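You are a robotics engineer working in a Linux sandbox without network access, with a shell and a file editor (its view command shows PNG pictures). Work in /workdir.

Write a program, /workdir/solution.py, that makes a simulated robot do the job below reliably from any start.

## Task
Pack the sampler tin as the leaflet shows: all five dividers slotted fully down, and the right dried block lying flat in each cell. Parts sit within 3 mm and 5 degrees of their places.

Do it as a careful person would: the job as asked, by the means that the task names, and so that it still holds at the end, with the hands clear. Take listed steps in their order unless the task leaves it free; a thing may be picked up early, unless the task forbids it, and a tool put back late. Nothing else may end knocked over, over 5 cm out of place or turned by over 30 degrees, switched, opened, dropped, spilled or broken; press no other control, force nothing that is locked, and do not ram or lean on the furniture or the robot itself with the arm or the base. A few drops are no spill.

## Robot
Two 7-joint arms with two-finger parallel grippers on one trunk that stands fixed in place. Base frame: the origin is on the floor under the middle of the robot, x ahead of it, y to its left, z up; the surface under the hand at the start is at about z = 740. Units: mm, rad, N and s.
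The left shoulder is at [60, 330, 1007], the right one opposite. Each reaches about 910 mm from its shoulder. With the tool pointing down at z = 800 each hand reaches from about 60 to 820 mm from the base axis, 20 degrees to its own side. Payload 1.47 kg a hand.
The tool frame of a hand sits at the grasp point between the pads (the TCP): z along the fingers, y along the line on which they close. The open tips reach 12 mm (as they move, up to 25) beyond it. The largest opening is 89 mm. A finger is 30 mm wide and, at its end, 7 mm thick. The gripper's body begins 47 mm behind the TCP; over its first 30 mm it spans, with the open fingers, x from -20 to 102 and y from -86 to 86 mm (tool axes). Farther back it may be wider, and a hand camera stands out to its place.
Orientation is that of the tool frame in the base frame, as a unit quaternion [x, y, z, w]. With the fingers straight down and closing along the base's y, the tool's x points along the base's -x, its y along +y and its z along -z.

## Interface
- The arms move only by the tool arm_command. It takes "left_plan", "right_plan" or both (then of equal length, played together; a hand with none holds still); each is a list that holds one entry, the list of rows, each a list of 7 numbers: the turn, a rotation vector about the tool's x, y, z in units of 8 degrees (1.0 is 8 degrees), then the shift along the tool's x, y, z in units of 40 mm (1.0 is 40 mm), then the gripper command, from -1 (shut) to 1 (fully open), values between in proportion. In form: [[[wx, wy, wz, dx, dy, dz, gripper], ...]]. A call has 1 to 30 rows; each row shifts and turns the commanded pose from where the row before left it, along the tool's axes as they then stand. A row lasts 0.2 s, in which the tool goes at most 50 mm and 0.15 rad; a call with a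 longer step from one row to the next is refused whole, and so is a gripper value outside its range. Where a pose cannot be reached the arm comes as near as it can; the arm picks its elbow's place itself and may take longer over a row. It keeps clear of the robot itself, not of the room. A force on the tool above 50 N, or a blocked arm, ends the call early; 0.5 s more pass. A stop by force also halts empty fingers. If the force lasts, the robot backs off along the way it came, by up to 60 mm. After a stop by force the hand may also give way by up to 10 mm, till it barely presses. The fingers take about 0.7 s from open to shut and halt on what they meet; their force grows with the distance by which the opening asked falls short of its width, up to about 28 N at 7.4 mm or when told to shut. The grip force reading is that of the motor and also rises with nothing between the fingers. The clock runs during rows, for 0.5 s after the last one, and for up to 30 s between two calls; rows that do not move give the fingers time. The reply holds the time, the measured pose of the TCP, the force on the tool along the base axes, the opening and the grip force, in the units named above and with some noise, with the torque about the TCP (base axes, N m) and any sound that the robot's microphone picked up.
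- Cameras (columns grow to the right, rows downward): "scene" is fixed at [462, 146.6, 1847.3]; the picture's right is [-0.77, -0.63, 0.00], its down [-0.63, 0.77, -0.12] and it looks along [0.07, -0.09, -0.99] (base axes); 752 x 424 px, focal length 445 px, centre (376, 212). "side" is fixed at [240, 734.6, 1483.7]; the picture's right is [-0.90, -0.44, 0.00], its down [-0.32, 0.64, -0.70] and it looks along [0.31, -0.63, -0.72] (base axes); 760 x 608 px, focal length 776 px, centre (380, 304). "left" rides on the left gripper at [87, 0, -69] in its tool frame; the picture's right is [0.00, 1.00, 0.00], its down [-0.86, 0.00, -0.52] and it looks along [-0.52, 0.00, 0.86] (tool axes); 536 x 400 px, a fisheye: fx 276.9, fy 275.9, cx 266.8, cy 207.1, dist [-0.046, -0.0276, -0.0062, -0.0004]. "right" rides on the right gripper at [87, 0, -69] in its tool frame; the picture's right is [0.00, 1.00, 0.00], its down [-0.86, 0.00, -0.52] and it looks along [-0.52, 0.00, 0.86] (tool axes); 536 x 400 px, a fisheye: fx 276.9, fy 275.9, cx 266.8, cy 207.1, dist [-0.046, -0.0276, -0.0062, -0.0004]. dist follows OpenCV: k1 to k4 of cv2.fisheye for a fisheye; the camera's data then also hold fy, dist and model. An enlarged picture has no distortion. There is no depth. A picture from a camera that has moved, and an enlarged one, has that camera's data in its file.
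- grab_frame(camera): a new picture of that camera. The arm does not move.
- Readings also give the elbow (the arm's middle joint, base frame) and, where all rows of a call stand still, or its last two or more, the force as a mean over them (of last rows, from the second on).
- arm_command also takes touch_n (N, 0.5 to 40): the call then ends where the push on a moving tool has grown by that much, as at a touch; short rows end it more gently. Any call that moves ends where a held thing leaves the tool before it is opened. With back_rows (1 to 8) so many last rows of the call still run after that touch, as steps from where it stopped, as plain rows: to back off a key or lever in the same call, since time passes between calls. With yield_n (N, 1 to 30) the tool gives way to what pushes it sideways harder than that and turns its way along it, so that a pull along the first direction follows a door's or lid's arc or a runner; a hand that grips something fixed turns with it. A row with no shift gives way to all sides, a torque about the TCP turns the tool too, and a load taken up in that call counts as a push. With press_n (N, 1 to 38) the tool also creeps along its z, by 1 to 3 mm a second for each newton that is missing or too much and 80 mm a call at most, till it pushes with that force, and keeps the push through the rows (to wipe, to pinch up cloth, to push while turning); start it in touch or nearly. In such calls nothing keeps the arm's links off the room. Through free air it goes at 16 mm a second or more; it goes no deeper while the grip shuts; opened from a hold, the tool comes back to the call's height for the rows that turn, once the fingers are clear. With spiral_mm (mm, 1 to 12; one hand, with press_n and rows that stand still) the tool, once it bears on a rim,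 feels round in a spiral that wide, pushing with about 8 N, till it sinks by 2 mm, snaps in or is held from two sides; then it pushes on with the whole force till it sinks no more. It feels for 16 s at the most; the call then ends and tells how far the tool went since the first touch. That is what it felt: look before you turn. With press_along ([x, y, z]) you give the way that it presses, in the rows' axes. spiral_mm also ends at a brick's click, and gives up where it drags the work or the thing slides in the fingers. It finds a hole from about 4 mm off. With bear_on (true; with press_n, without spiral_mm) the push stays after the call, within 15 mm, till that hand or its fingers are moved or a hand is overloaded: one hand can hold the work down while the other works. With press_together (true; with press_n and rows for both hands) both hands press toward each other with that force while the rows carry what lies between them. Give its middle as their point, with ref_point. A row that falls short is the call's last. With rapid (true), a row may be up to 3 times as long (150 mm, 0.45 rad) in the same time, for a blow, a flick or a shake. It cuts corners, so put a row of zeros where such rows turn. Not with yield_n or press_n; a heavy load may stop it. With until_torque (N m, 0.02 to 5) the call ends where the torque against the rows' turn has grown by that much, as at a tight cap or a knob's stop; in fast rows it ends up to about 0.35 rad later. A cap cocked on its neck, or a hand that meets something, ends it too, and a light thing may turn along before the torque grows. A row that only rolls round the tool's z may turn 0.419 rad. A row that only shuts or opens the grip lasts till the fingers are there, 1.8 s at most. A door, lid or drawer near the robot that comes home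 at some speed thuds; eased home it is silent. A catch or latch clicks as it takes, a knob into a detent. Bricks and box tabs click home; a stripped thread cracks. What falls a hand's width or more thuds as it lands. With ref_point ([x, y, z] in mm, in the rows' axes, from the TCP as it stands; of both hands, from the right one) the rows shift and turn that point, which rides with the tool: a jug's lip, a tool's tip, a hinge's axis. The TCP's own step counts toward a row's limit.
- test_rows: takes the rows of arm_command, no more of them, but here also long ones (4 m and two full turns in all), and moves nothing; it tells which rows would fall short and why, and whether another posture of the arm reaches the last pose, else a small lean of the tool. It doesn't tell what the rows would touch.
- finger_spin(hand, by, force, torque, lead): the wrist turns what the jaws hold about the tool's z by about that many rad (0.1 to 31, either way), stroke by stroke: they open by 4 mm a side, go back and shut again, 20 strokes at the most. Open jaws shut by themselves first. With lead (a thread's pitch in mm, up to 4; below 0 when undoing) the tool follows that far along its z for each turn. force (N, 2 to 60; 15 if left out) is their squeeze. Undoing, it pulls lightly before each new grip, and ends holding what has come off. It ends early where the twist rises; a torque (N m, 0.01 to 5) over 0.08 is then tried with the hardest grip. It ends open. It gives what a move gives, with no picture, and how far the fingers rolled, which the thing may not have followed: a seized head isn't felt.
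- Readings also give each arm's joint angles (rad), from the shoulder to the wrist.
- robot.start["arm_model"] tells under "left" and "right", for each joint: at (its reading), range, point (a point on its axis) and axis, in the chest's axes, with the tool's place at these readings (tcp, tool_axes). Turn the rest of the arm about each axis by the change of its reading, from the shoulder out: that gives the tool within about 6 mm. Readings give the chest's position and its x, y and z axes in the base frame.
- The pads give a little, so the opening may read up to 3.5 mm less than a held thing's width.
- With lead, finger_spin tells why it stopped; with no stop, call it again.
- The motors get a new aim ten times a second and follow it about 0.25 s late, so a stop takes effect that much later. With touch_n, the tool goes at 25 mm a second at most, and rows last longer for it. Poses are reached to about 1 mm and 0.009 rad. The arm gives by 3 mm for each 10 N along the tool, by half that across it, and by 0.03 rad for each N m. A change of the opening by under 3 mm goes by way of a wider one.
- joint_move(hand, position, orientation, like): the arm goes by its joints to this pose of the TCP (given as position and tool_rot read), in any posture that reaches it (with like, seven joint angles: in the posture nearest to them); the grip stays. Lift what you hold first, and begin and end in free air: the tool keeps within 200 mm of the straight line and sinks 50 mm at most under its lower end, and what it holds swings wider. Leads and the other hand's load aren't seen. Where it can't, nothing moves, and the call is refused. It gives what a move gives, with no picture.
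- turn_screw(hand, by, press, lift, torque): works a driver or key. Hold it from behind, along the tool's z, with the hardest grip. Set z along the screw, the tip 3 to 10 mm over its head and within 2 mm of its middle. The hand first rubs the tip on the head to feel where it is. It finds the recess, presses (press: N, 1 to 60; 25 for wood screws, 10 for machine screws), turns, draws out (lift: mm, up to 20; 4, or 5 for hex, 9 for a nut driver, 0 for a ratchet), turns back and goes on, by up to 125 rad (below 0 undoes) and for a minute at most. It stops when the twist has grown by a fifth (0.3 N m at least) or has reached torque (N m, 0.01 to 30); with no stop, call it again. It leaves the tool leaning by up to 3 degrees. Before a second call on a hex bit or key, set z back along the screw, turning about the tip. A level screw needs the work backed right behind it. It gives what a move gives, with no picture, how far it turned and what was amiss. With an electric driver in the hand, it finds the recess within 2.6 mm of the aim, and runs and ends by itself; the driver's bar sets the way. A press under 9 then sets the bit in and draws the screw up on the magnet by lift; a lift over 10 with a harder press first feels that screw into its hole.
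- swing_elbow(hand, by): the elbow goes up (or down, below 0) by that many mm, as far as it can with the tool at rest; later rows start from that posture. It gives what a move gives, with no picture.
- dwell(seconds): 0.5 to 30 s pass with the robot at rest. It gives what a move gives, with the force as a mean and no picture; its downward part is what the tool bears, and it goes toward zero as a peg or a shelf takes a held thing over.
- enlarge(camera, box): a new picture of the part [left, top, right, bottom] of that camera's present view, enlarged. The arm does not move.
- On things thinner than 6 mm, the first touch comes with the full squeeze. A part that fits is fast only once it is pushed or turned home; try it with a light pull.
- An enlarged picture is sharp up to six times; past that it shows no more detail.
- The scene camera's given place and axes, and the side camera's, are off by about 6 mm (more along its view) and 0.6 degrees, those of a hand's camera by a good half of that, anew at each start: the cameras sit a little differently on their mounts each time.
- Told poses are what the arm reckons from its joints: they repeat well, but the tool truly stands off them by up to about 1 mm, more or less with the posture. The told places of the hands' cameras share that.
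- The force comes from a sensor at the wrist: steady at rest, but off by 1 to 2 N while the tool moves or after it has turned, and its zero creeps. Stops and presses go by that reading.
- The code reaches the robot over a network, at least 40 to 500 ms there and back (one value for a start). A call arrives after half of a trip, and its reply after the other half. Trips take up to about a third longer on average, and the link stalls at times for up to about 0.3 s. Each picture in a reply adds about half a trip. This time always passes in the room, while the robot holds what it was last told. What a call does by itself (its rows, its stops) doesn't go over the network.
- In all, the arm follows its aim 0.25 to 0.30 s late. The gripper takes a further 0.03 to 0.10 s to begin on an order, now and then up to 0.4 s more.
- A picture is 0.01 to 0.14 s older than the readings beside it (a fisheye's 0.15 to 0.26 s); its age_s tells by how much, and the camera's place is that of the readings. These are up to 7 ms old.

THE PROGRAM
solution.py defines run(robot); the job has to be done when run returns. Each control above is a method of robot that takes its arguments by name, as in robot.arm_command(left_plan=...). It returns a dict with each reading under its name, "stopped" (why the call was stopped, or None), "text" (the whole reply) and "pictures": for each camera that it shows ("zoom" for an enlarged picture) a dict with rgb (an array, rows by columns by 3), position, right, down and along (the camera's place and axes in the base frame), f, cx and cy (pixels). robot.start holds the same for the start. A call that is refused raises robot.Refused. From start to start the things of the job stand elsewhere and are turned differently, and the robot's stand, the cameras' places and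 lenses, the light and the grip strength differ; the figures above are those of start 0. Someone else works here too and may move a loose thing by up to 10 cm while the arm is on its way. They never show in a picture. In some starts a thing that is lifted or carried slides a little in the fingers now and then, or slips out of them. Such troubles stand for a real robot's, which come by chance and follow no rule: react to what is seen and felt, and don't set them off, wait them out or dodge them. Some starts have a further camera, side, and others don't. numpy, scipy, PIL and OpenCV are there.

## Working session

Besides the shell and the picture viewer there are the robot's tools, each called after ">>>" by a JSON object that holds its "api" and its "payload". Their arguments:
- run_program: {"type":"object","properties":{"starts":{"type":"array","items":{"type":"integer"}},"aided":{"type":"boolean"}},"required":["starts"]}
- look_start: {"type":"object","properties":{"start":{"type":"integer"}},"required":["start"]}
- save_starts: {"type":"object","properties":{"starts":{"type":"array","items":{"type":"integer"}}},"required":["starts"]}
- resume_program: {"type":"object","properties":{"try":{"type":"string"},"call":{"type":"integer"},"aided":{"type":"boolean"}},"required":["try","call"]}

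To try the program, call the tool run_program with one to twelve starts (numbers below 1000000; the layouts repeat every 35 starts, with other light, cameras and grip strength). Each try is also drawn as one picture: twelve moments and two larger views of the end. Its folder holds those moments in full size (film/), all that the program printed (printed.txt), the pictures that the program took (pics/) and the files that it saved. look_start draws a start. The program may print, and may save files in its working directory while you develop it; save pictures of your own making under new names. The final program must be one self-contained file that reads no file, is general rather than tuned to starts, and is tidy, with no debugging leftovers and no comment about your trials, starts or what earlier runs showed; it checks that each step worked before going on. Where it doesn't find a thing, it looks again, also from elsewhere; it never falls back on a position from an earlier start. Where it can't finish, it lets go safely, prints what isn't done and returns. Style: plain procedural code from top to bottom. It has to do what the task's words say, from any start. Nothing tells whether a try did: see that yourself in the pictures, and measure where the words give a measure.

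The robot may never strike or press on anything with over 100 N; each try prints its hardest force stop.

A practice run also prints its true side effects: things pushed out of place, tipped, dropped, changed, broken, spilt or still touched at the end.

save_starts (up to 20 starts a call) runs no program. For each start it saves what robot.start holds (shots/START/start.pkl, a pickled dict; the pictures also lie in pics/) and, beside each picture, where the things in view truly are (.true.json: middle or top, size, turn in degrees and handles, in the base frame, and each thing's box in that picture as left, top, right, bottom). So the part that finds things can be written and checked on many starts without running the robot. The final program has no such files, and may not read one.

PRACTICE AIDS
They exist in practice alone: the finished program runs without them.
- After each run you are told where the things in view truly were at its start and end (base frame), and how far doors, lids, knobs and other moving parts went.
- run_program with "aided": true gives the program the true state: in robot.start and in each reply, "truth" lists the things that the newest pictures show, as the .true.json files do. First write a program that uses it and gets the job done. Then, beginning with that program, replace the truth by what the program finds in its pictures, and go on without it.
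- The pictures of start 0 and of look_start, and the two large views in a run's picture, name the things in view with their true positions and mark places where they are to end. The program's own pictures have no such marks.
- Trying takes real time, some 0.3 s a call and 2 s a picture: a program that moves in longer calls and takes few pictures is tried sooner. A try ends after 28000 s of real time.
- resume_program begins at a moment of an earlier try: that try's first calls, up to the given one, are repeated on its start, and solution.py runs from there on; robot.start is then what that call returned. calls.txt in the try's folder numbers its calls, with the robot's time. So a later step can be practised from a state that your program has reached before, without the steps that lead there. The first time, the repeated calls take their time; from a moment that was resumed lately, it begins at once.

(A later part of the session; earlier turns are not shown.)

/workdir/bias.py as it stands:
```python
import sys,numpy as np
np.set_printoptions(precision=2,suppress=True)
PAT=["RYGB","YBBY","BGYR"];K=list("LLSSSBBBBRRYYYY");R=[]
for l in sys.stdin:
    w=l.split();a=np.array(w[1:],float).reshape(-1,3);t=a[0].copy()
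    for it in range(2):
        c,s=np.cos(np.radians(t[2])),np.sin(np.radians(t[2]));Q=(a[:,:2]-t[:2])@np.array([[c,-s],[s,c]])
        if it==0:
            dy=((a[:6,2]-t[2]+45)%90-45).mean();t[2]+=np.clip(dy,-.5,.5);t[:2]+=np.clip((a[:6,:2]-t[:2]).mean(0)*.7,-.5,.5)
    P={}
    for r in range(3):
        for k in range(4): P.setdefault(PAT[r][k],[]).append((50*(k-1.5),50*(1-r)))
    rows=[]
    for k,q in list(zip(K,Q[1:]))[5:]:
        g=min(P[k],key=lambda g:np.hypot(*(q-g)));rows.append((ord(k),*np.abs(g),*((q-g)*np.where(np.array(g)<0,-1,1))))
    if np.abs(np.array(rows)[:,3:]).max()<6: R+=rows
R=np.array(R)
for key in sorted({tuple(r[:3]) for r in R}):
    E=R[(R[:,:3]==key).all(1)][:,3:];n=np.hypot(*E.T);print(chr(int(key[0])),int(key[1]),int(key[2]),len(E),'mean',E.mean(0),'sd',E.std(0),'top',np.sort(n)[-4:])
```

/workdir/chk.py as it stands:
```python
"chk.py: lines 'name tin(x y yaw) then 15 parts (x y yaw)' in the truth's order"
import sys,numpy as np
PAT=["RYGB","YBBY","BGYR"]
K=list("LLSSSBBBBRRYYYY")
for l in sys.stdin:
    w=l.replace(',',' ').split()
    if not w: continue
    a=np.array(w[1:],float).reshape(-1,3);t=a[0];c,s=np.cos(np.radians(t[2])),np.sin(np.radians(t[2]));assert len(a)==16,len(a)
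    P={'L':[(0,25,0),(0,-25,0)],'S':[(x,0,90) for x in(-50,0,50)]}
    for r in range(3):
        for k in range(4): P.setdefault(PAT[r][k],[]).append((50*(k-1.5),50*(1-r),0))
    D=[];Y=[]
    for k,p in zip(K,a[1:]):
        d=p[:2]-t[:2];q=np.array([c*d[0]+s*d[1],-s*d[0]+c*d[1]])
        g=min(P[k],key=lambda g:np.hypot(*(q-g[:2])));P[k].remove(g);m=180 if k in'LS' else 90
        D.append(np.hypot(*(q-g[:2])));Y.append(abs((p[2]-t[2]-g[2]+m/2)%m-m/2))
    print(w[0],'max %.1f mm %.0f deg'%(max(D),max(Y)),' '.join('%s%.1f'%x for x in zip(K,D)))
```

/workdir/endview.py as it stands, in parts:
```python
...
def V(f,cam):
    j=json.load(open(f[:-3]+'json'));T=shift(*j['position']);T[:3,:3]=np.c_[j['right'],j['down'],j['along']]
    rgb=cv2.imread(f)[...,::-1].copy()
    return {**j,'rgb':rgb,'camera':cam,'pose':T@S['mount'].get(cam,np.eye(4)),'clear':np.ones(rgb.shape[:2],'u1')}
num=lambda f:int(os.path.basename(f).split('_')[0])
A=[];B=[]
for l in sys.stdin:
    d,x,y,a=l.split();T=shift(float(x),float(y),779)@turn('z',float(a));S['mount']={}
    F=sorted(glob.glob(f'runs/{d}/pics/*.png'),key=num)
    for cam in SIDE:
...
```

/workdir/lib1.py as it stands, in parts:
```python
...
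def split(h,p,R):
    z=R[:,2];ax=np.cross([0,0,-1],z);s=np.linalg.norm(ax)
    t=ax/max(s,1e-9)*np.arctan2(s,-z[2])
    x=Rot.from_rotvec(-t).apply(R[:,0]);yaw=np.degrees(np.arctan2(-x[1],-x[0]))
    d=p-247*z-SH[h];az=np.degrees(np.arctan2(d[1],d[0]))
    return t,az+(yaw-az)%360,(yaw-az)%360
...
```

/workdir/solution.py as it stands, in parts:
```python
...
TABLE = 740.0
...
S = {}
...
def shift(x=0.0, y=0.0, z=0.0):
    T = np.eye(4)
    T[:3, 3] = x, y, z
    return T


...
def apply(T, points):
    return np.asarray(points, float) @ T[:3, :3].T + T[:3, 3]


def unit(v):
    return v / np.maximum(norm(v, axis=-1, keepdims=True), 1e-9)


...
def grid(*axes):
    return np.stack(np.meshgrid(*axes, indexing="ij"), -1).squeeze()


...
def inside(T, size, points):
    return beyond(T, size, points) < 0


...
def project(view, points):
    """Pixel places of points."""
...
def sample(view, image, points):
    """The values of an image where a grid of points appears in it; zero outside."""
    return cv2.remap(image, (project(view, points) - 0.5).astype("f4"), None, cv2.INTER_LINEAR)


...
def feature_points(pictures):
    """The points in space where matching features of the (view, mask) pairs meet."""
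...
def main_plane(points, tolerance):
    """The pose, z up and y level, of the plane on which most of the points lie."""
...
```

View /workdir/v/a.png

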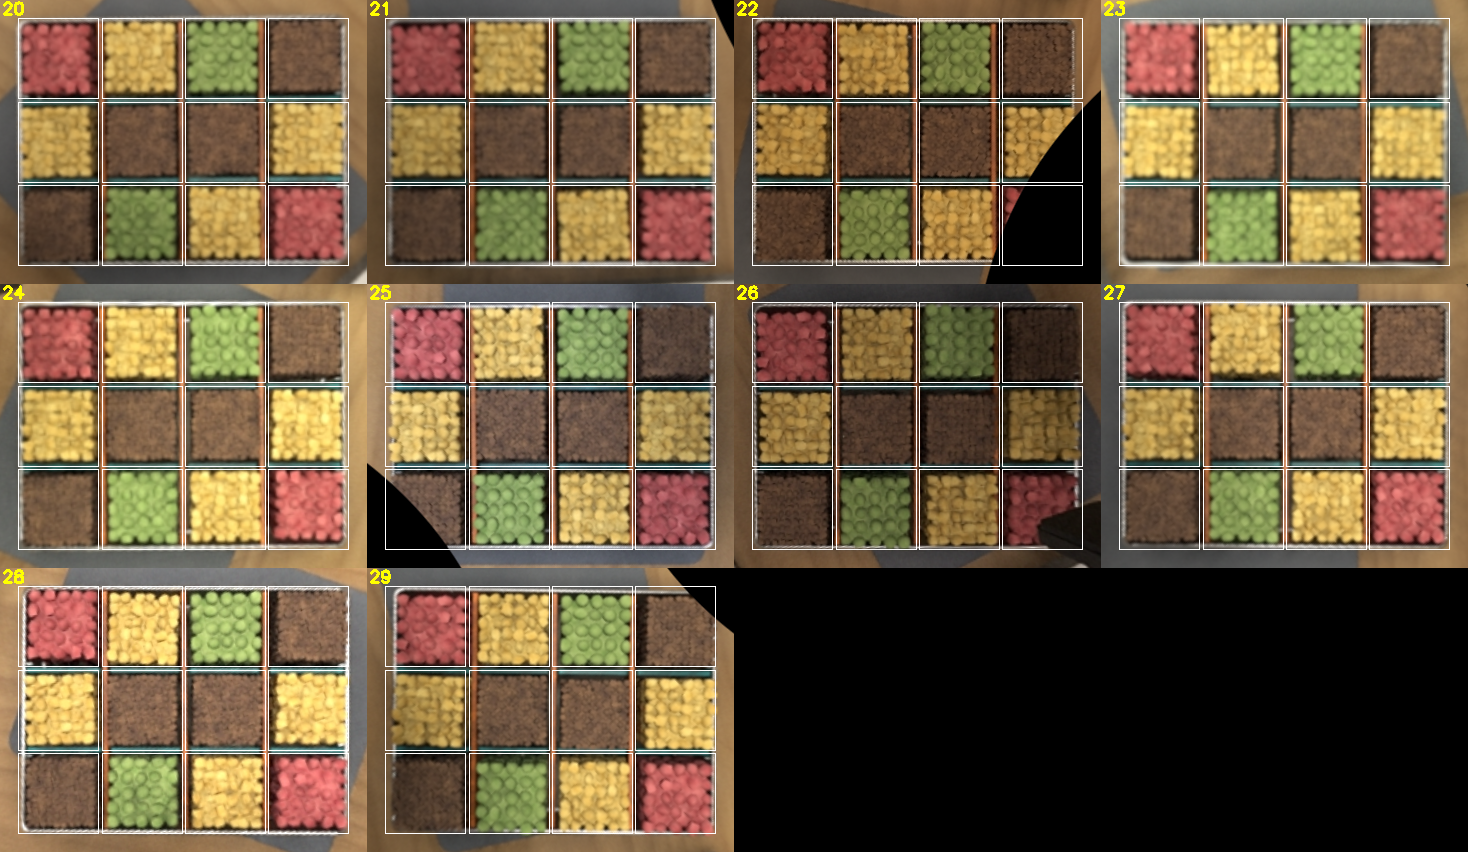

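View /workdir/v/b.png

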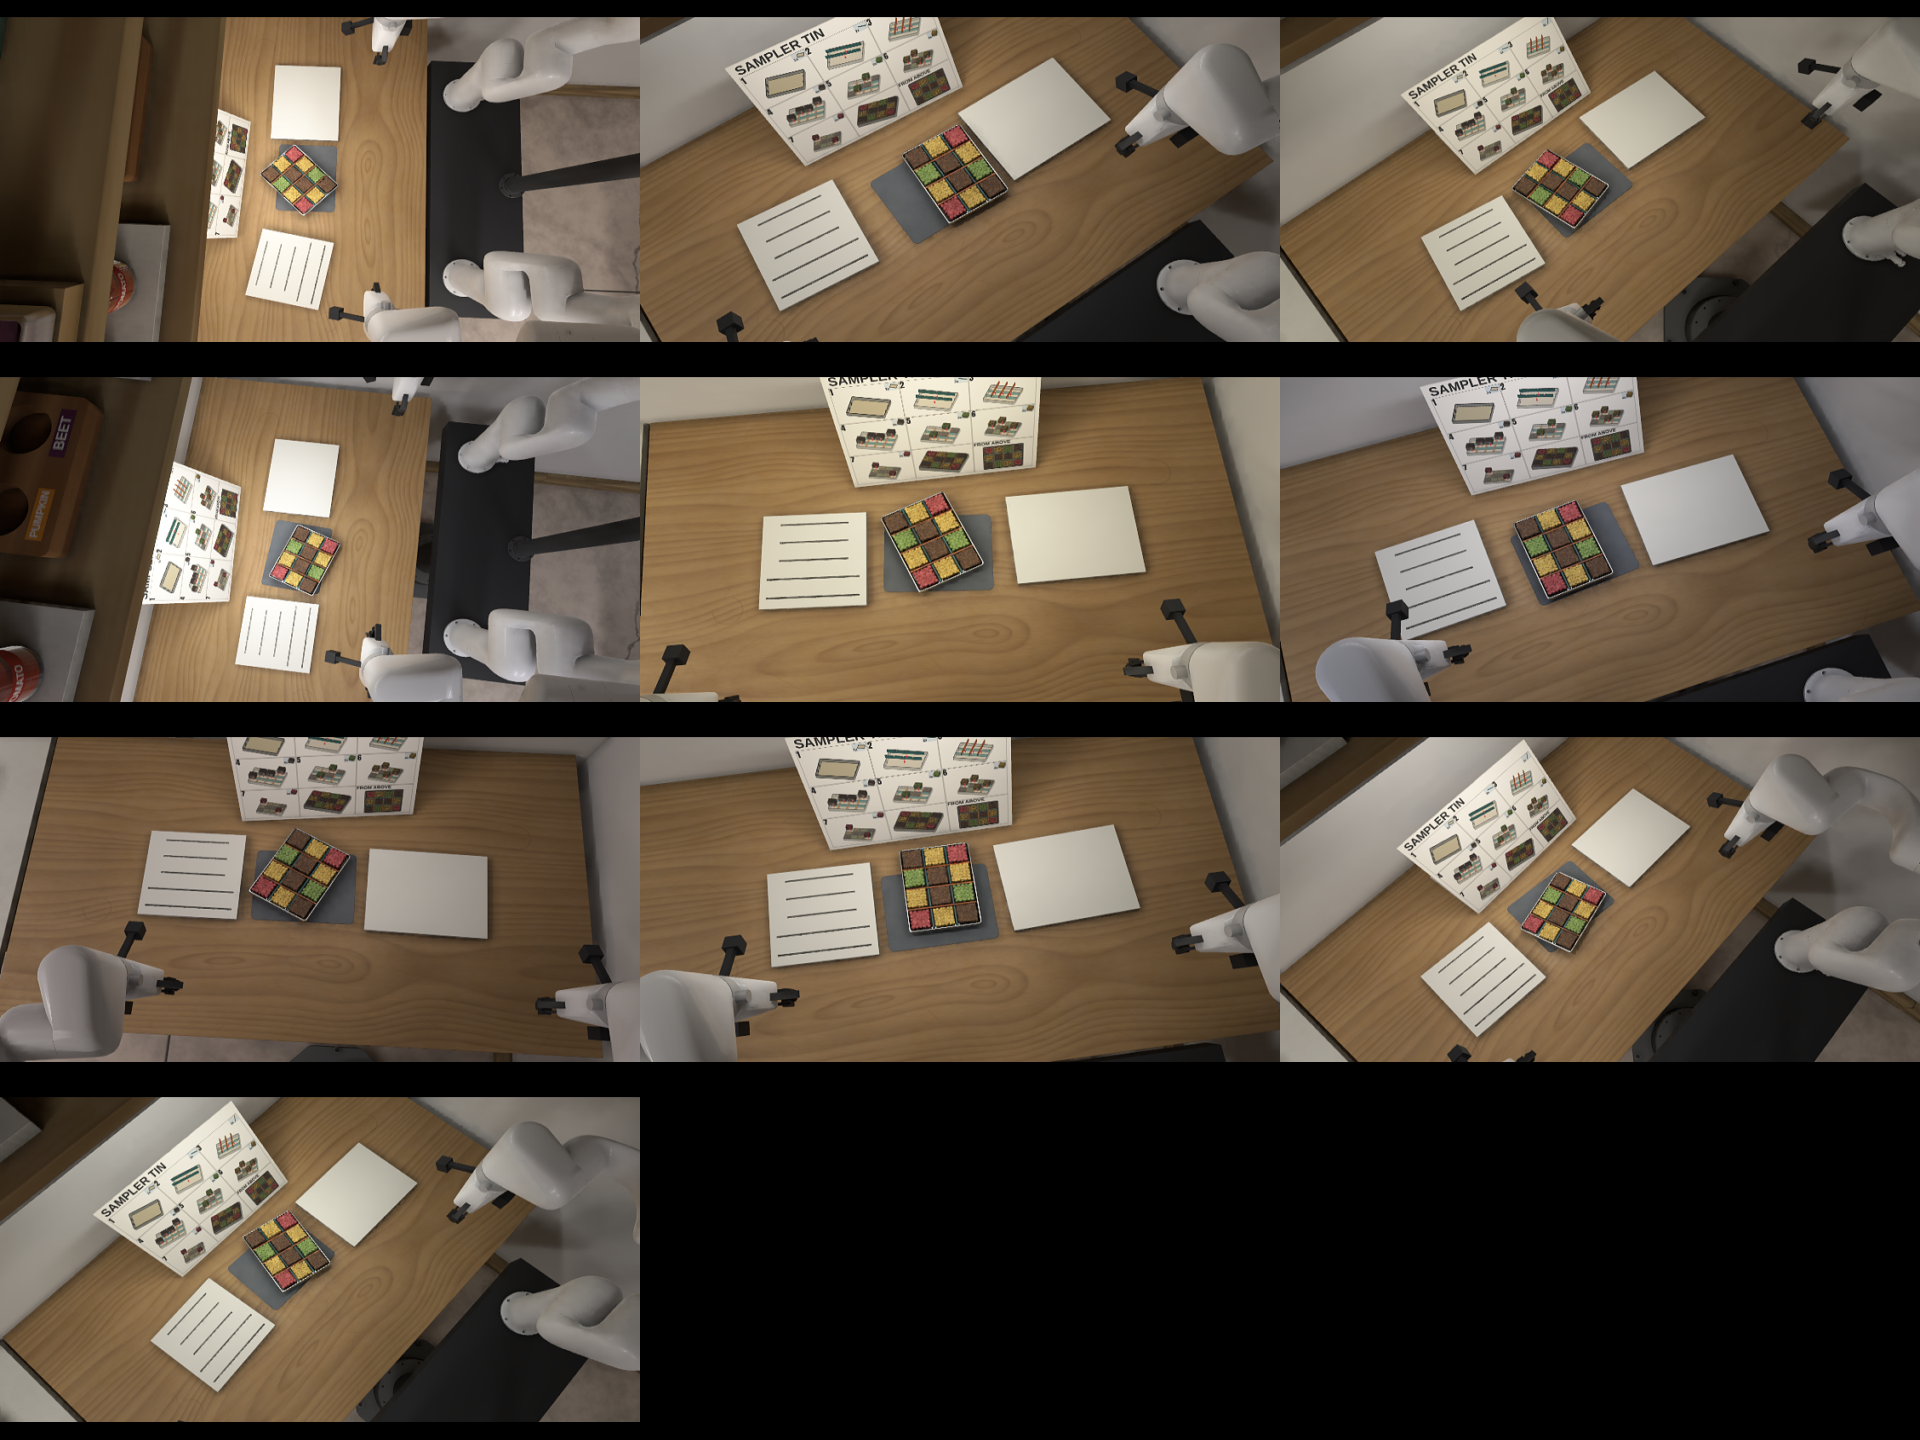

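>>> {"api": "run_program", "payload": {"starts": [30,31,32,33,34]}}

```text
start 30: the program ran to its end; ended at 1254 s after 1123 calls; force stops 0; side effects: none; picture: runs/028_start30/film.png
truly, at the start (base frame, mm): sampler tin middle [605.0, 22.0, 758.0], turned 57.0 degrees; long divider middle [491.0, 286.0, 758.0], turned -86.0 degrees; long divider middle [536.0, 289.0, 758.0], turned -86.0 degrees; short divider middle [581.0, 292.0, 758.0], turned -86.0 degrees; short divider middle [626.0, 294.0, 758.0], turned -86.0 degrees; short divider middle [671.0, 297.0, 758.0], turned -86.0 degrees; dried beef block middle [512.0, -167.0, 771.0], turned -88.0 degrees; dried beef block middle [512.0, -239.0, 771.0], turned -89.0 degrees; dried beef block middle [512.0, -311.0, 771.0], turned -93.0 degrees; dried beef block middle [512.0, -383.0, 771.0], turned -88.0 degrees; dried strawberry block middle [586.0, -167.0, 771.0], turned -91.0 degrees; dried strawberry block middle [586.0, -239.0, 771.0], turned -90.0 degrees; dried corn block middle [586.0, -311.0, 771.0], turned -86.0 degrees; dried corn block middle [586.0, -383.0, 771.0], turned -93.0 degrees; dried corn block middle [660.0, -167.0, 771.0], turned -93.0 degrees; dried corn block middle [660.0, -239.0, 771.0], turned -93.0 degrees
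truly, at the end (base frame, mm): sampler tin middle [608.0, 20.0, 758.0], turned 57.0 degrees; long divider middle [588.0, 34.0, 760.0], turned -124.0 degrees; long divider middle [629.0, 6.0, 760.0], turned 57.0 degrees; short divider middle [609.0, 20.0, 760.0], turned -34.0 degrees; short divider middle [636.0, 62.0, 760.0], turned -33.0 degrees; short divider middle [580.0, -22.0, 760.0], turned -33.0 degrees; dried beef block middle [609.0, -70.0, 765.0], turned -123.0 degrees; dried beef block middle [622.0, 41.0, 765.0], turned -123.0 degrees; dried beef block middle [607.0, 110.0, 765.0], turned -124.0 degrees; dried beef block middle [595.0, -2.0, 765.0], turned -123.0 degrees; dried strawberry block middle [690.0, 55.0, 765.0], turned -123.0 degrees; dried strawberry block middle [525.0, -16.0, 765.0], turned -124.0 degrees; dried corn block middle [554.0, 27.0, 765.0], turned 58.0 degrees; dried corn block middle [566.0, -44.0, 765.0], turned -32.0 degrees; dried corn block middle [651.0, 82.0, 765.0], turned -34.0 degrees; dried corn block middle [663.0, 13.0, 765.0], turned -33.0 degrees

start 31: the program ran to its end; ended at 1721 s after 1149 calls; force stops 0; side effects: none; picture: runs/028_start31/film.png
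truly, at the start (base frame, mm): sampler tin middle [629.0, 98.0, 758.0], turned 12.0 degrees; long divider middle [546.0, 335.0, 758.0], turned -90.0 degrees; long divider middle [591.0, 335.0, 758.0], turned -90.0 degrees; short divider middle [636.0, 335.0, 758.0], turned -90.0 degrees; short divider middle [681.0, 335.0, 758.0], turned -90.0 degrees; short divider middle [726.0, 335.0, 758.0], turned -90.0 degrees; dried beef block middle [549.0, -107.0, 771.0], turned -96.0 degrees; dried beef block middle [540.0, -178.0, 771.0], turned -97.0 degrees; dried beef block middle [530.0, -250.0, 771.0], turned -101.0 degrees; dried beef block middle [517.0, -340.0, 771.0], turned -65.0 degrees; dried strawberry block middle [623.0, -117.0, 771.0], turned -99.0 degrees; dried strawberry block middle [613.0, -189.0, 771.0], turned -98.0 degrees; dried corn block middle [603.0, -260.0, 771.0], turned -94.0 degrees; dried corn block middle [593.0, -331.0, 771.0], turned -101.0 degrees; dried corn block middle [696.0, -128.0, 771.0], turned -100.0 degrees; dried corn block middle [686.0, -199.0, 771.0], turned -101.0 degrees
truly, at the end (base frame, mm): sampler tin middle [630.0, 98.0, 758.0], turned 12.0 degrees; long divider middle [626.0, 122.0, 760.0], turned -168.0 degrees; long divider middle [636.0, 73.0, 760.0], turned -168.0 degrees; short divider middle [582.0, 88.0, 760.0], turned -78.0 degrees; short divider middle [631.0, 98.0, 760.0], turned 101.0 degrees; short divider middle [680.0, 108.0, 760.0], turned 102.0 degrees; dried beef block middle [567.0, 34.0, 765.0], turned -168.0 degrees; dried beef block middle [657.0, 103.0, 765.0], turned 11.0 degrees; dried beef block middle [607.0, 94.0, 765.0], turned -169.0 degrees; dried beef block middle [695.0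, 162.0, 765.0], turned -79.0 degrees; dried strawberry block middle [714.0, 65.0, 765.0], turned -78.0 degrees; dried strawberry block middle [547.0, 133.0, 765.0], turned -79.0 degrees; dried corn block middle [556.0, 84.0, 765.0], turned -171.0 degrees; dried corn block middle [595.0, 143.0, 765.0], turned -168.0 degrees; dried corn block middle [665.0, 54.0, 765.0], turned -77.0 degrees; dried corn block middle [703.0, 112.0, 765.0], turned -168.0 degrees
trying again: stopped in row 1 (left hand): the held thing left the tool; the commanded pose is now the measured one

start 32: the program ran to its end; ended at 1803 s after 1226 calls; force stops 0; side effects: none; picture: runs/028_start32/film.png
truly, at the start (base frame, mm): sampler tin middle [666.0, 165.0, 758.0], turned -90.0 degrees; long divider middle [592.0, 424.0, 758.0], turned -87.0 degrees; long divider middle [636.0, 427.0, 758.0], turned -87.0 degrees; short divider middle [681.0, 429.0, 758.0], turned -87.0 degrees; short divider middle [726.0, 432.0, 758.0], turned -87.0 degrees; short divider middle [771.0, 435.0, 758.0], turned -87.0 degrees; dried beef block middle [616.0, 13.0, 771.0], turned 60.0 degrees; dried beef block middle [612.0, -89.0, 771.0], turned -89.0 degrees; dried beef block middle [612.0, -161.0, 771.0], turned -93.0 degrees; dried beef block middle [612.0, -233.0, 771.0], turned -88.0 degrees; dried strawberry block middle [688.0, -4.0, 771.0], turned -95.0 degrees; dried strawberry block middle [686.0, -89.0, 771.0], turned -90.0 degrees; dried corn block middle [686.0, -161.0, 771.0], turned -86.0 degrees; dried corn block middle [686.0, -233.0, 771.0], turned -93.0 degrees; dried corn block middle [754.0, 3.0, 771.0], turned 75.0 degrees; dried corn block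 middle [760.0, -89.0, 771.0], turned -93.0 degrees
truly, at the end (base frame, mm): sampler tin middle [667.0, 166.0, 758.0], turned -90.0 degrees; long divider middle [692.0, 165.0, 760.0], turned 90.0 degrees; long divider middle [642.0, 165.0, 760.0], turned 90.0 degrees; short divider middle [667.0, 166.0, 760.0], turned -180.0 degrees; short divider middle [667.0, 116.0, 760.0], turned -180.0 degrees; short divider middle [667.0, 216.0, 760.0], turned -180.0 degrees; dried beef block middle [617.0, 241.0, 765.0], turned 0.0 degrees; dried beef block middle [666.0, 140.0, 765.0], turned -180.0 degrees; dried beef block middle [666.0, 191.0, 765.0], turned -180.0 degrees; dried beef block middle [717.0, 90.0, 765.0], turned -179.0 degrees; dried strawberry block middle [618.0, 89.0, 765.0], turned -180.0 degrees; dried strawberry block middle [716.0, 242.0, 765.0], turned -89.0 degrees; dried corn block middle [665.0, 242.0, 765.0], turned 92.0 degrees; dried corn block middle [716.0, 192.0, 765.0], turned 180.0 degrees; dried corn block middle [668.0, 90.0, 765.0], turned 91.0 degrees; dried corn block middle [618.0, 140.0, 765.0], turned -89.0 degrees

start 33: the program ran to its end; ended at 1564 s after 1143 calls; force stops 0; side effects: none; picture: runs/028_start33/film.png
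truly, at the start (base frame, mm): sampler tin middle [529.0, 42.0, 758.0], turned 98.0 degrees; long divider middle [493.0, 340.0, 758.0], turned -100.0 degrees; long divider middle [537.0, 332.0, 758.0], turned -100.0 degrees; short divider middle [582.0, 324.0, 758.0], turned -100.0 degrees; short divider middle [626.0, 317.0, 758.0], turned -100.0 degrees; short divider middle [670.0, 309.0, 758.0], turned -100.0 degrees; dried beef block middle [512.0, -167.0, 771.0], turned -88.0 degrees; dried beef block middle [512.0, -239.0, 771.0], turned -89.0 degrees; dried beef block middle [512.0, -311.0, 771.0], turned -93.0 degrees; dried beef block middle [512.0, -383.0, 771.0], turned -88.0 degrees; dried strawberry block middle [586.0, -167.0, 771.0], turned -91.0 degrees; dried strawberry block middle [586.0, -239.0, 771.0], turned -90.0 degrees; dried corn block middle [586.0, -311.0, 771.0], turned -86.0 degrees; dried corn block middle [586.0, -383.0, 771.0], turned -93.0 degrees; dried corn block middle [660.0, -167.0, 771.0], turned -93.0 degrees; dried corn block middle [660.0, -239.0, 771.0], turned -93.0 degrees
truly, at the end (base frame, mm): sampler tin middle [528.0, 42.0, 758.0], turned 98.0 degrees; long divider middle [553.0, 46.0, 760.0], turned 98.0 degrees; long divider middle [504.0, 38.0, 760.0], turned 98.0 degrees; short divider middle [529.0, 42.0, 760.0], turned -171.0 degrees; short divider middle [536.0, -7.0, 760.0], turned -171.0 degrees; short divider middle [521.0, 91.0, 760.0], turned -171.0 degrees; dried beef block middle [467.0, 108.0, 765.0], turned 9.0 degrees; dried beef block middle [532.0, 17.0, 765.0], turned -81.0 degrees; dried beef block middle [589.0, -25.0, 765.0], turned -171.0 degrees; dried beef block middle [526.0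, 68.0, 765.0], turned 8.0 degrees; dried strawberry block middle [492.0, -39.0, 765.0], turned 9.0 degrees; dried strawberry block middle [568.0, 124.0, 765.0], turned -172.0 degrees; dried corn block middle [574.0, 75.0, 765.0], turned 96.0 degrees; dried corn block middle [517.0, 118.0, 765.0], turned 8.0 degrees; dried corn block middle [540.0, -32.0, 765.0], turned -170.0 degrees; dried corn block middle [482.0, 10.0, 765.0], turned -83.0 degrees
trying again: the pea has moved

start 34: the program ran to its end; ended at 1501 s after 1276 calls; force stops 0; side effects: none; picture: runs/028_start34/film.png
truly, at the start (base frame, mm): sampler tin middle [605.0, 39.0, 758.0], turned 143.0 degrees; long divider middle [513.0, 299.0, 758.0], turned -74.0 degrees; long divider middle [557.0, 312.0, 758.0], turned -74.0 degrees; short divider middle [600.0, 324.0, 758.0], turned -74.0 degrees; short divider middle [643.0, 337.0, 758.0], turned -74.0 degrees; short divider middle [686.0, 350.0, 758.0], turned -74.0 degrees; dried beef block middle [581.0, -159.0, 771.0], turned -93.0 degrees; dried beef block middle [575.0, -230.0, 771.0], turned -94.0 degrees; dried beef block middle [569.0, -302.0, 771.0], turned -98.0 degrees; dried beef block middle [563.0, -374.0, 771.0], turned -93.0 degrees; dried strawberry block middle [655.0, -165.0, 771.0], turned -96.0 degrees; dried strawberry block middle [649.0, -237.0, 771.0], turned -95.0 degrees; dried corn block middle [651.0, -312.0, 771.0], turned -140.0 degrees; dried corn block middle [636.0, -380.0, 771.0], turned -98.0 degrees; dried corn block middle [729.0, -171.0, 771.0], turned -97.0 degrees; dried corn block middle [722.0, -243.0, 771.0], turned -98.0 degrees
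truly, at the end (base frame, mm): sampler tin middle [609.0, 40.0, 758.0], turned 142.0 degrees; long divider middle [625.0, 60.0, 760.0], turned -38.0 degrees; long divider middle [594.0, 21.0, 760.0], turned -38.0 degrees; short divider middle [609.0, 40.0, 760.0], turned -128.0 degrees; short divider middle [649.0, 9.0, 760.0], turned 52.0 degrees; short divider middle [570.0, 71.0, 760.0], turned 52.0 degrees; dried beef block middle [520.0, 48.0, 765.0], turned -128.0 degrees; dried beef block middle [590.0, 56.0, 765.0], turned -129.0 degrees; dried beef block middle [630.0, 25.0, 765.0], turned -128.0 degrees; dried beef block middle [699.0, 32.0, 765.0], turned 52.0 degrees; dried strawberry block middle [638.0, -45.0, 765.0], turned 142.0 degrees; dried strawberry block middle [582.0, 126.0, 765.0], turned -127.0 degrees; dried corn block middle [551.0, 87.0, 765.0], turned -127.0 degrees; dried corn block middle [621.0, 95.0, 765.0], turned -128.0 degrees; dried corn block middle [599.0, -15.0, 765.0], turned -127.0 degrees; dried corn block middle [669.0, -5.0, 765.0], turned -126.0 degrees
trying again: the short divider slipped out
trying again: stopped in row 11 (left hand): the held thing left the tool; the commanded pose is now the measured one
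trying again: the beef has moved
```

```bash
cd /workdir && md5sum solution.py && python chk.py <<'E' | cut -c1-24
30 608 20 57 588 34 -124 629 6 57 609 20 -34 636 62 -33 580 -22 -33 609 -70 -123 622 41 -123 607 110 -124 595 -2 -123 690 55 -123 525 -16 -124 554 27 58 566 -44 -32 651 82 -34 663 13 -33
31 630 98 12 626 122 -168 636 73 -168 582 88 -78 631 98 101 680 108 102 567 34 -168 657 103 11 607 94 -169 695 162 -79 714 65 -78 547 133 -79 556 84 -171 595 143 -168 665 54 -77 703 112 -168
32 667 166 -90 692 165 90 642 165 90 667 166 -180 667 116 -180 667 216 -180 617 241 0 666 140 -180 666 191 -180 717 90 -179 618 89 -180 716 242 -89 665 242 92 716 192 180 668 90 91 618 140 -89
33 528 42 98 553 46 98 504 38 98 529 42 -171 536 -7 -171 521 91 -171 467 108 9 532 17 -81 589 -25 -171 526 68 8 492 -39 9 568 124 -172 574 75 96 517 118 8 540 -32 -170 482 10 -83
34 609 40 142 625 60 -38 594 21 -38 609 40 -128 649 9 52 570 71 52 520 48 -128 590 56 -129 630 25 -128 699 32 52 638 -45 142 582 126 -127 551 87 -127 621 95 -128 599 -15 -127 669 -5 -126
E
python endview.py <<'E'
028_start30 608 20 57
028_start31 630 98 12
028_start32 667 166 -90
028_start33 528 42 98
028_start34 609 40 142
E
cat > leaf.py <<'E'
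import sys,io;sys.stdin=io.StringIO('')
src=open('endview.py').read().split('A=[];B=[]')[0];exec(src)
out=[]
for d in sorted(glob.glob('runs/02[78]_start*')):
    F=sorted(glob.glob(d+'/pics/*.png'),key=num);S['mount']={}
    W=[V(f,'left' if 'left' in f else 'right') for f in F if 10<num(f)<100 and 'zoom' not in f]
    P=feature_points([(v,1) for v in W[:3]]);P=P[inside(shift(1000,50,TABLE+190),(500,800,250),P)]
    T=main_plane(P,6);G=apply(T,grid(np.arange(-20,260,.8),np.arange(-260,300,.8),[0]));G2=G[(G[:,0,2]>TABLE-5)&(G[:,0,2]<TABLE+100)]
    tgt=G2[len(G2)//2,int(G2.shape[1]*.68)]
    def q(v):
        p=project(v,tgt);w=tgt-v['pose'][:3,3]
        return (60<p[0]<480 and 45<p[1]<290)*abs(unit(w)@T[:3,2])/norm(w)**2
    v=max(W,key=q);im=sample(v,v['rgb'],G2[:,200:])[...,::-1];im=np.uint8(255*(im/255)**.6);im=cv2.resize(im,(500,150));cv2.putText(im,d[-2:],(2,14),0,.55,(0,0,255),2);out.append(im)
cv2.imwrite('v/c.png',np.vstack([np.hstack(out[i:i+3]) for i in range(0,15,3)]))
E
python leaf.py
```

```text
9b50fe104d972d483553dad4a7873452  solution.py
30 max 2.3 mm 1 deg L1.0
31 max 2.6 mm 3 deg L1.3
32 max 2.2 mm 2 deg L1.0
33 max 3.1 mm 2 deg L0.6
34 max 1.5 mm 2 deg L0.7Traceback (most recent call last):
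  File "/workdir/leaf.py", line 8, in <module>
    T=main_plane(P,6);G=apply(T,grid(np.arange(-20,260,.8),np.arange(-260,300,.8),[0]));G2=G[(G[:,0,2]>TABLE-5)&(G[:,0,2]<TABLE+100)]
  File "/workdir/src/b_fit.py", line 73, in main_plane
    raise Trouble("too little of it was seen")
dev.Trouble: too little of it was seen
```

View /workdir/v/a.png

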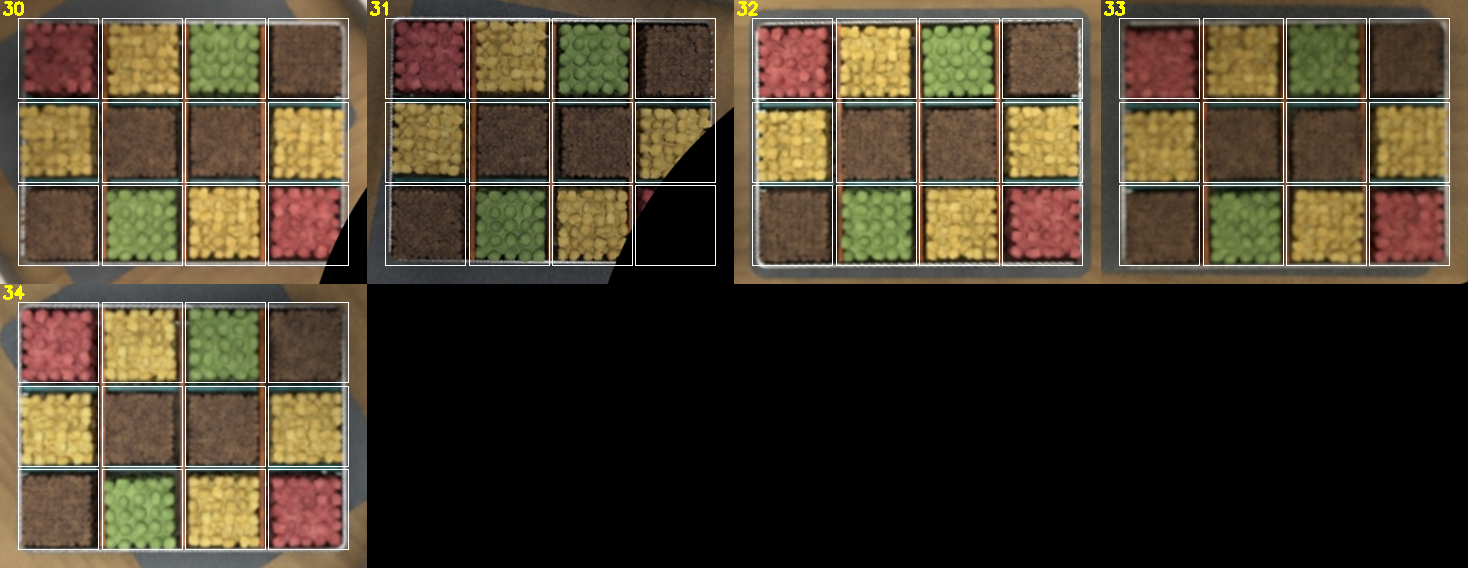

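View /workdir/v/c.png

```text
The path /workdir/v/c.png does not exist. Please provide a valid path.
```

View /workdir/runs/027_start20/film.png

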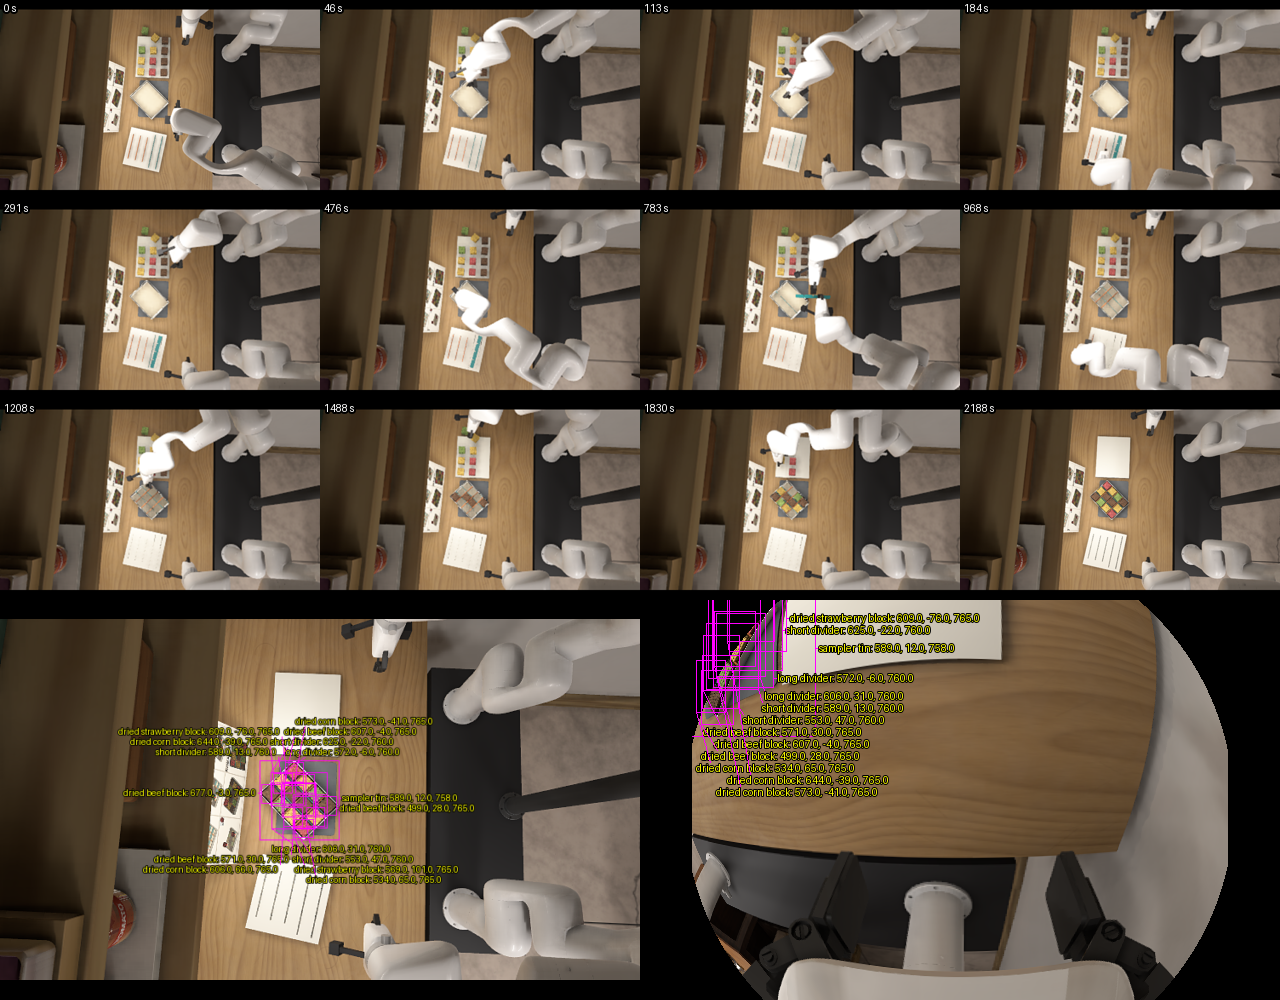

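```bash
cd /workdir && echo "33 528 42 98 553 46 98 504 38 98 529 42 -171 536 -7 -171 521 91 -171 467 108 9 532 17 -81 589 -25 -171 526 68 8 492 -39 9 568 124 -172 574 75 96 517 118 8 540 -32 -170 482 10 -83" | tee >(python chk.py) | python bias.py; sleep 1
sed -i 's/for v in W\[:3\]/for v in W[:12]/; s/10<num(f)<100/7<num(f)<110/' leaf.py && python leaf.py
```

```text
Traceback (most recent call last):
  File "/workdir/bias.py", line 5, in <module>
    w=l.split();a=np.array(w[1:],float).reshape(-1,3);t=a[0].copy()
                  ~~~~~~~~^^^^^^^^^^^^^
ValueError: could not convert string to float: 'max'
```

View /workdir/v/c.png

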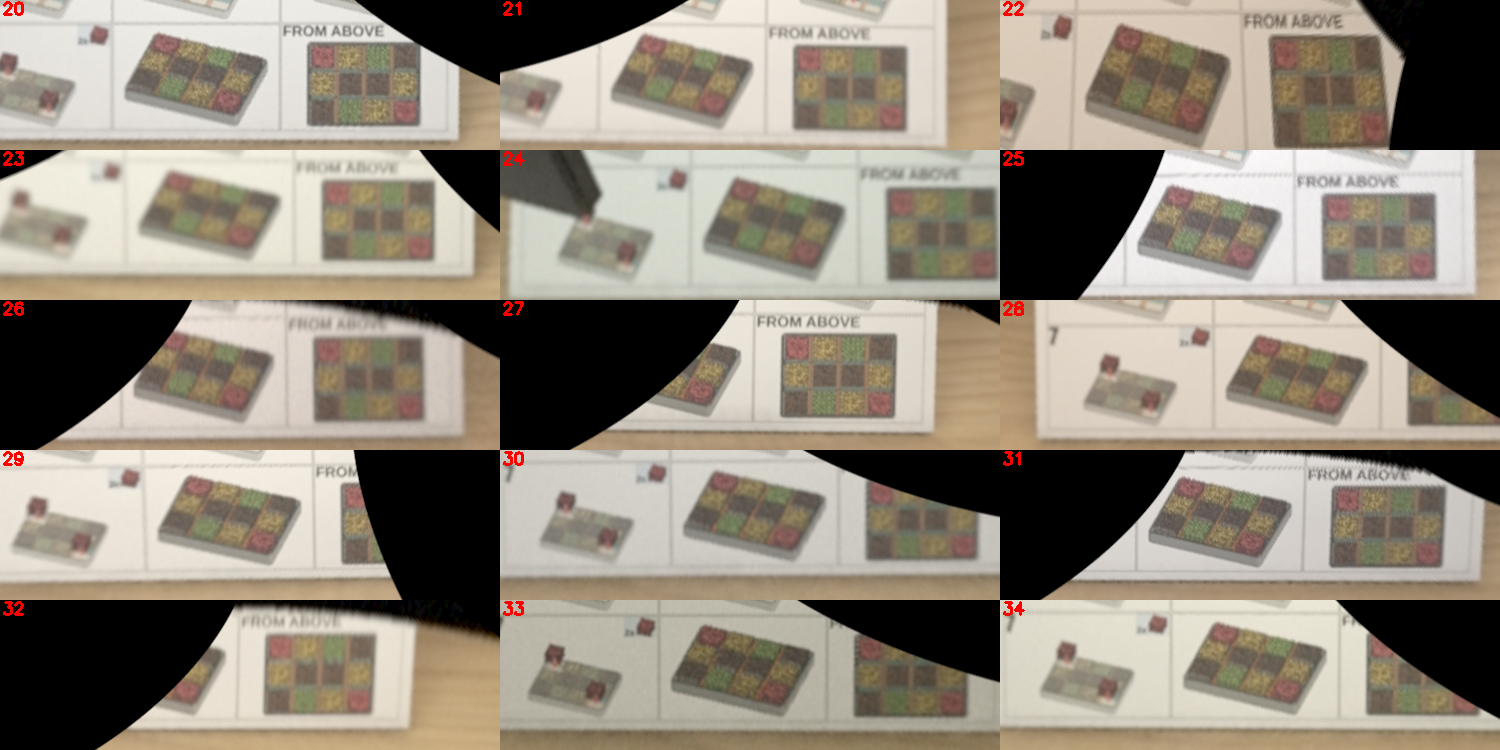

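```bash
cd /workdir && L="33 528 42 98 553 46 98 504 38 98 529 42 -171 536 -7 -171 521 91 -171 467 108 9 532 17 -81 589 -25 -171 526 68 8 492 -39 9 568 124 -172 574 75 96 517 118 8 540 -32 -170 482 10 -83"; echo $L | python chk.py; echo $L | python bias.py; cmp solution.py runs/028_start34/solution.py && echo same; for d in runs/02[78]_start*; do echo ${d: -2} slips $(grep -c -E "slipped|left the tool" $d/printed.txt) met $(grep -c "met something" $d/printed.txt) moved $(grep -c "has moved" $d/printed.txt); done | grep -v "slips 0 met 0 moved 0"; grep -n "#" solution.py; tail -16 solution.py
```

```text
33 max 3.1 mm 2 deg L0.6 L0.9 S1.0 S1.2 S0.5 B1.7 B0.6 B1.1 B1.9 R3.1 R1.2 Y1.3 Y1.8 Y1.6 Y0.3
B 25 0 2 mean [ 0.66 -0.72] sd [0.4 0.8] top [0.28 1.85]
B 75 50 2 mean [-0.21  0.5 ] sd [0.44 0.42] top [0.24 1.13]
R 75 50 2 mean [-0.01 -0.37] sd [0.25 1.71] top [1.36 2.09]
Y 25 50 2 mean [0.34 0.3 ] sd [0.55 0.27] top [0.61 0.89]
Y 75 0 2 mean [ 0.88 -0.3 ] sd [0.97 0.29] top [0.59 1.84]
same
20 slips 4 met 2 moved 0
21 slips 1 met 0 moved 0
23 slips 0 met 0 moved 1
28 slips 0 met 0 moved 1
31 slips 1 met 0 moved 0
33 slips 0 met 0 moved 1
34 slips 2 met 0 moved 1
17:TRAVEL = TABLE + 125  # the height at which a hand crosses the table
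21:WIDE = 89.0  # the largest opening
22:FIELD = 1.03  # how far from its axis a camera sees, in rad
24:# The cells as the leaflet shows them, each row running along the tin's length.
35:# Each colour is a line in the plane of log(red / green) and log(green / blue), with the table's wood at zero.
41:# What is known so far about the robot, the things and the job; run fills it in.
49:# ---------------------------------------------------------------- poses
140:# ---------------------------------------------------------------- the arms
321:# ---------------------------------------------------------------- the cameras
406:# ---------------------------------------------------------------- reading pictures
544:# ---------------------------------------------------------------- the shapes of the things
695:# ---------------------------------------------------------------- finding the things
850:# ---------------------------------------------------------------- choosing grips
958:# ---------------------------------------------------------------- handling the parts
1168:# ---------------------------------------------------------------- the job


def run(robot):
    S.update({"robot": robot, "reading": robot.start, "settled": None, "lens": {}, "mount": {}, "wood": {}, "held": {},
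              "tin": np.eye(4), "leaflet": [], "loose": [], "packed": [], "misses": [], "shoves": [], "to do": steps()})
    S.update(aim={hand: tool(hand) for hand in SIDE}, opening={hand: WIDE for hand in SIDE})
    try:
        prepare()
        for kinds in (DIVIDERS, BLOCKS):
            for kind in [kind for kind, _ in S["to do"] if kind in kinds]:
                pack(kind)
            review(kinds)
    except Trouble as trouble:
        print(f"not finished: {trouble}; not in place: {', '.join(kind for kind, _ in S['to do'])}")
    finally:
        clear_hands()
```

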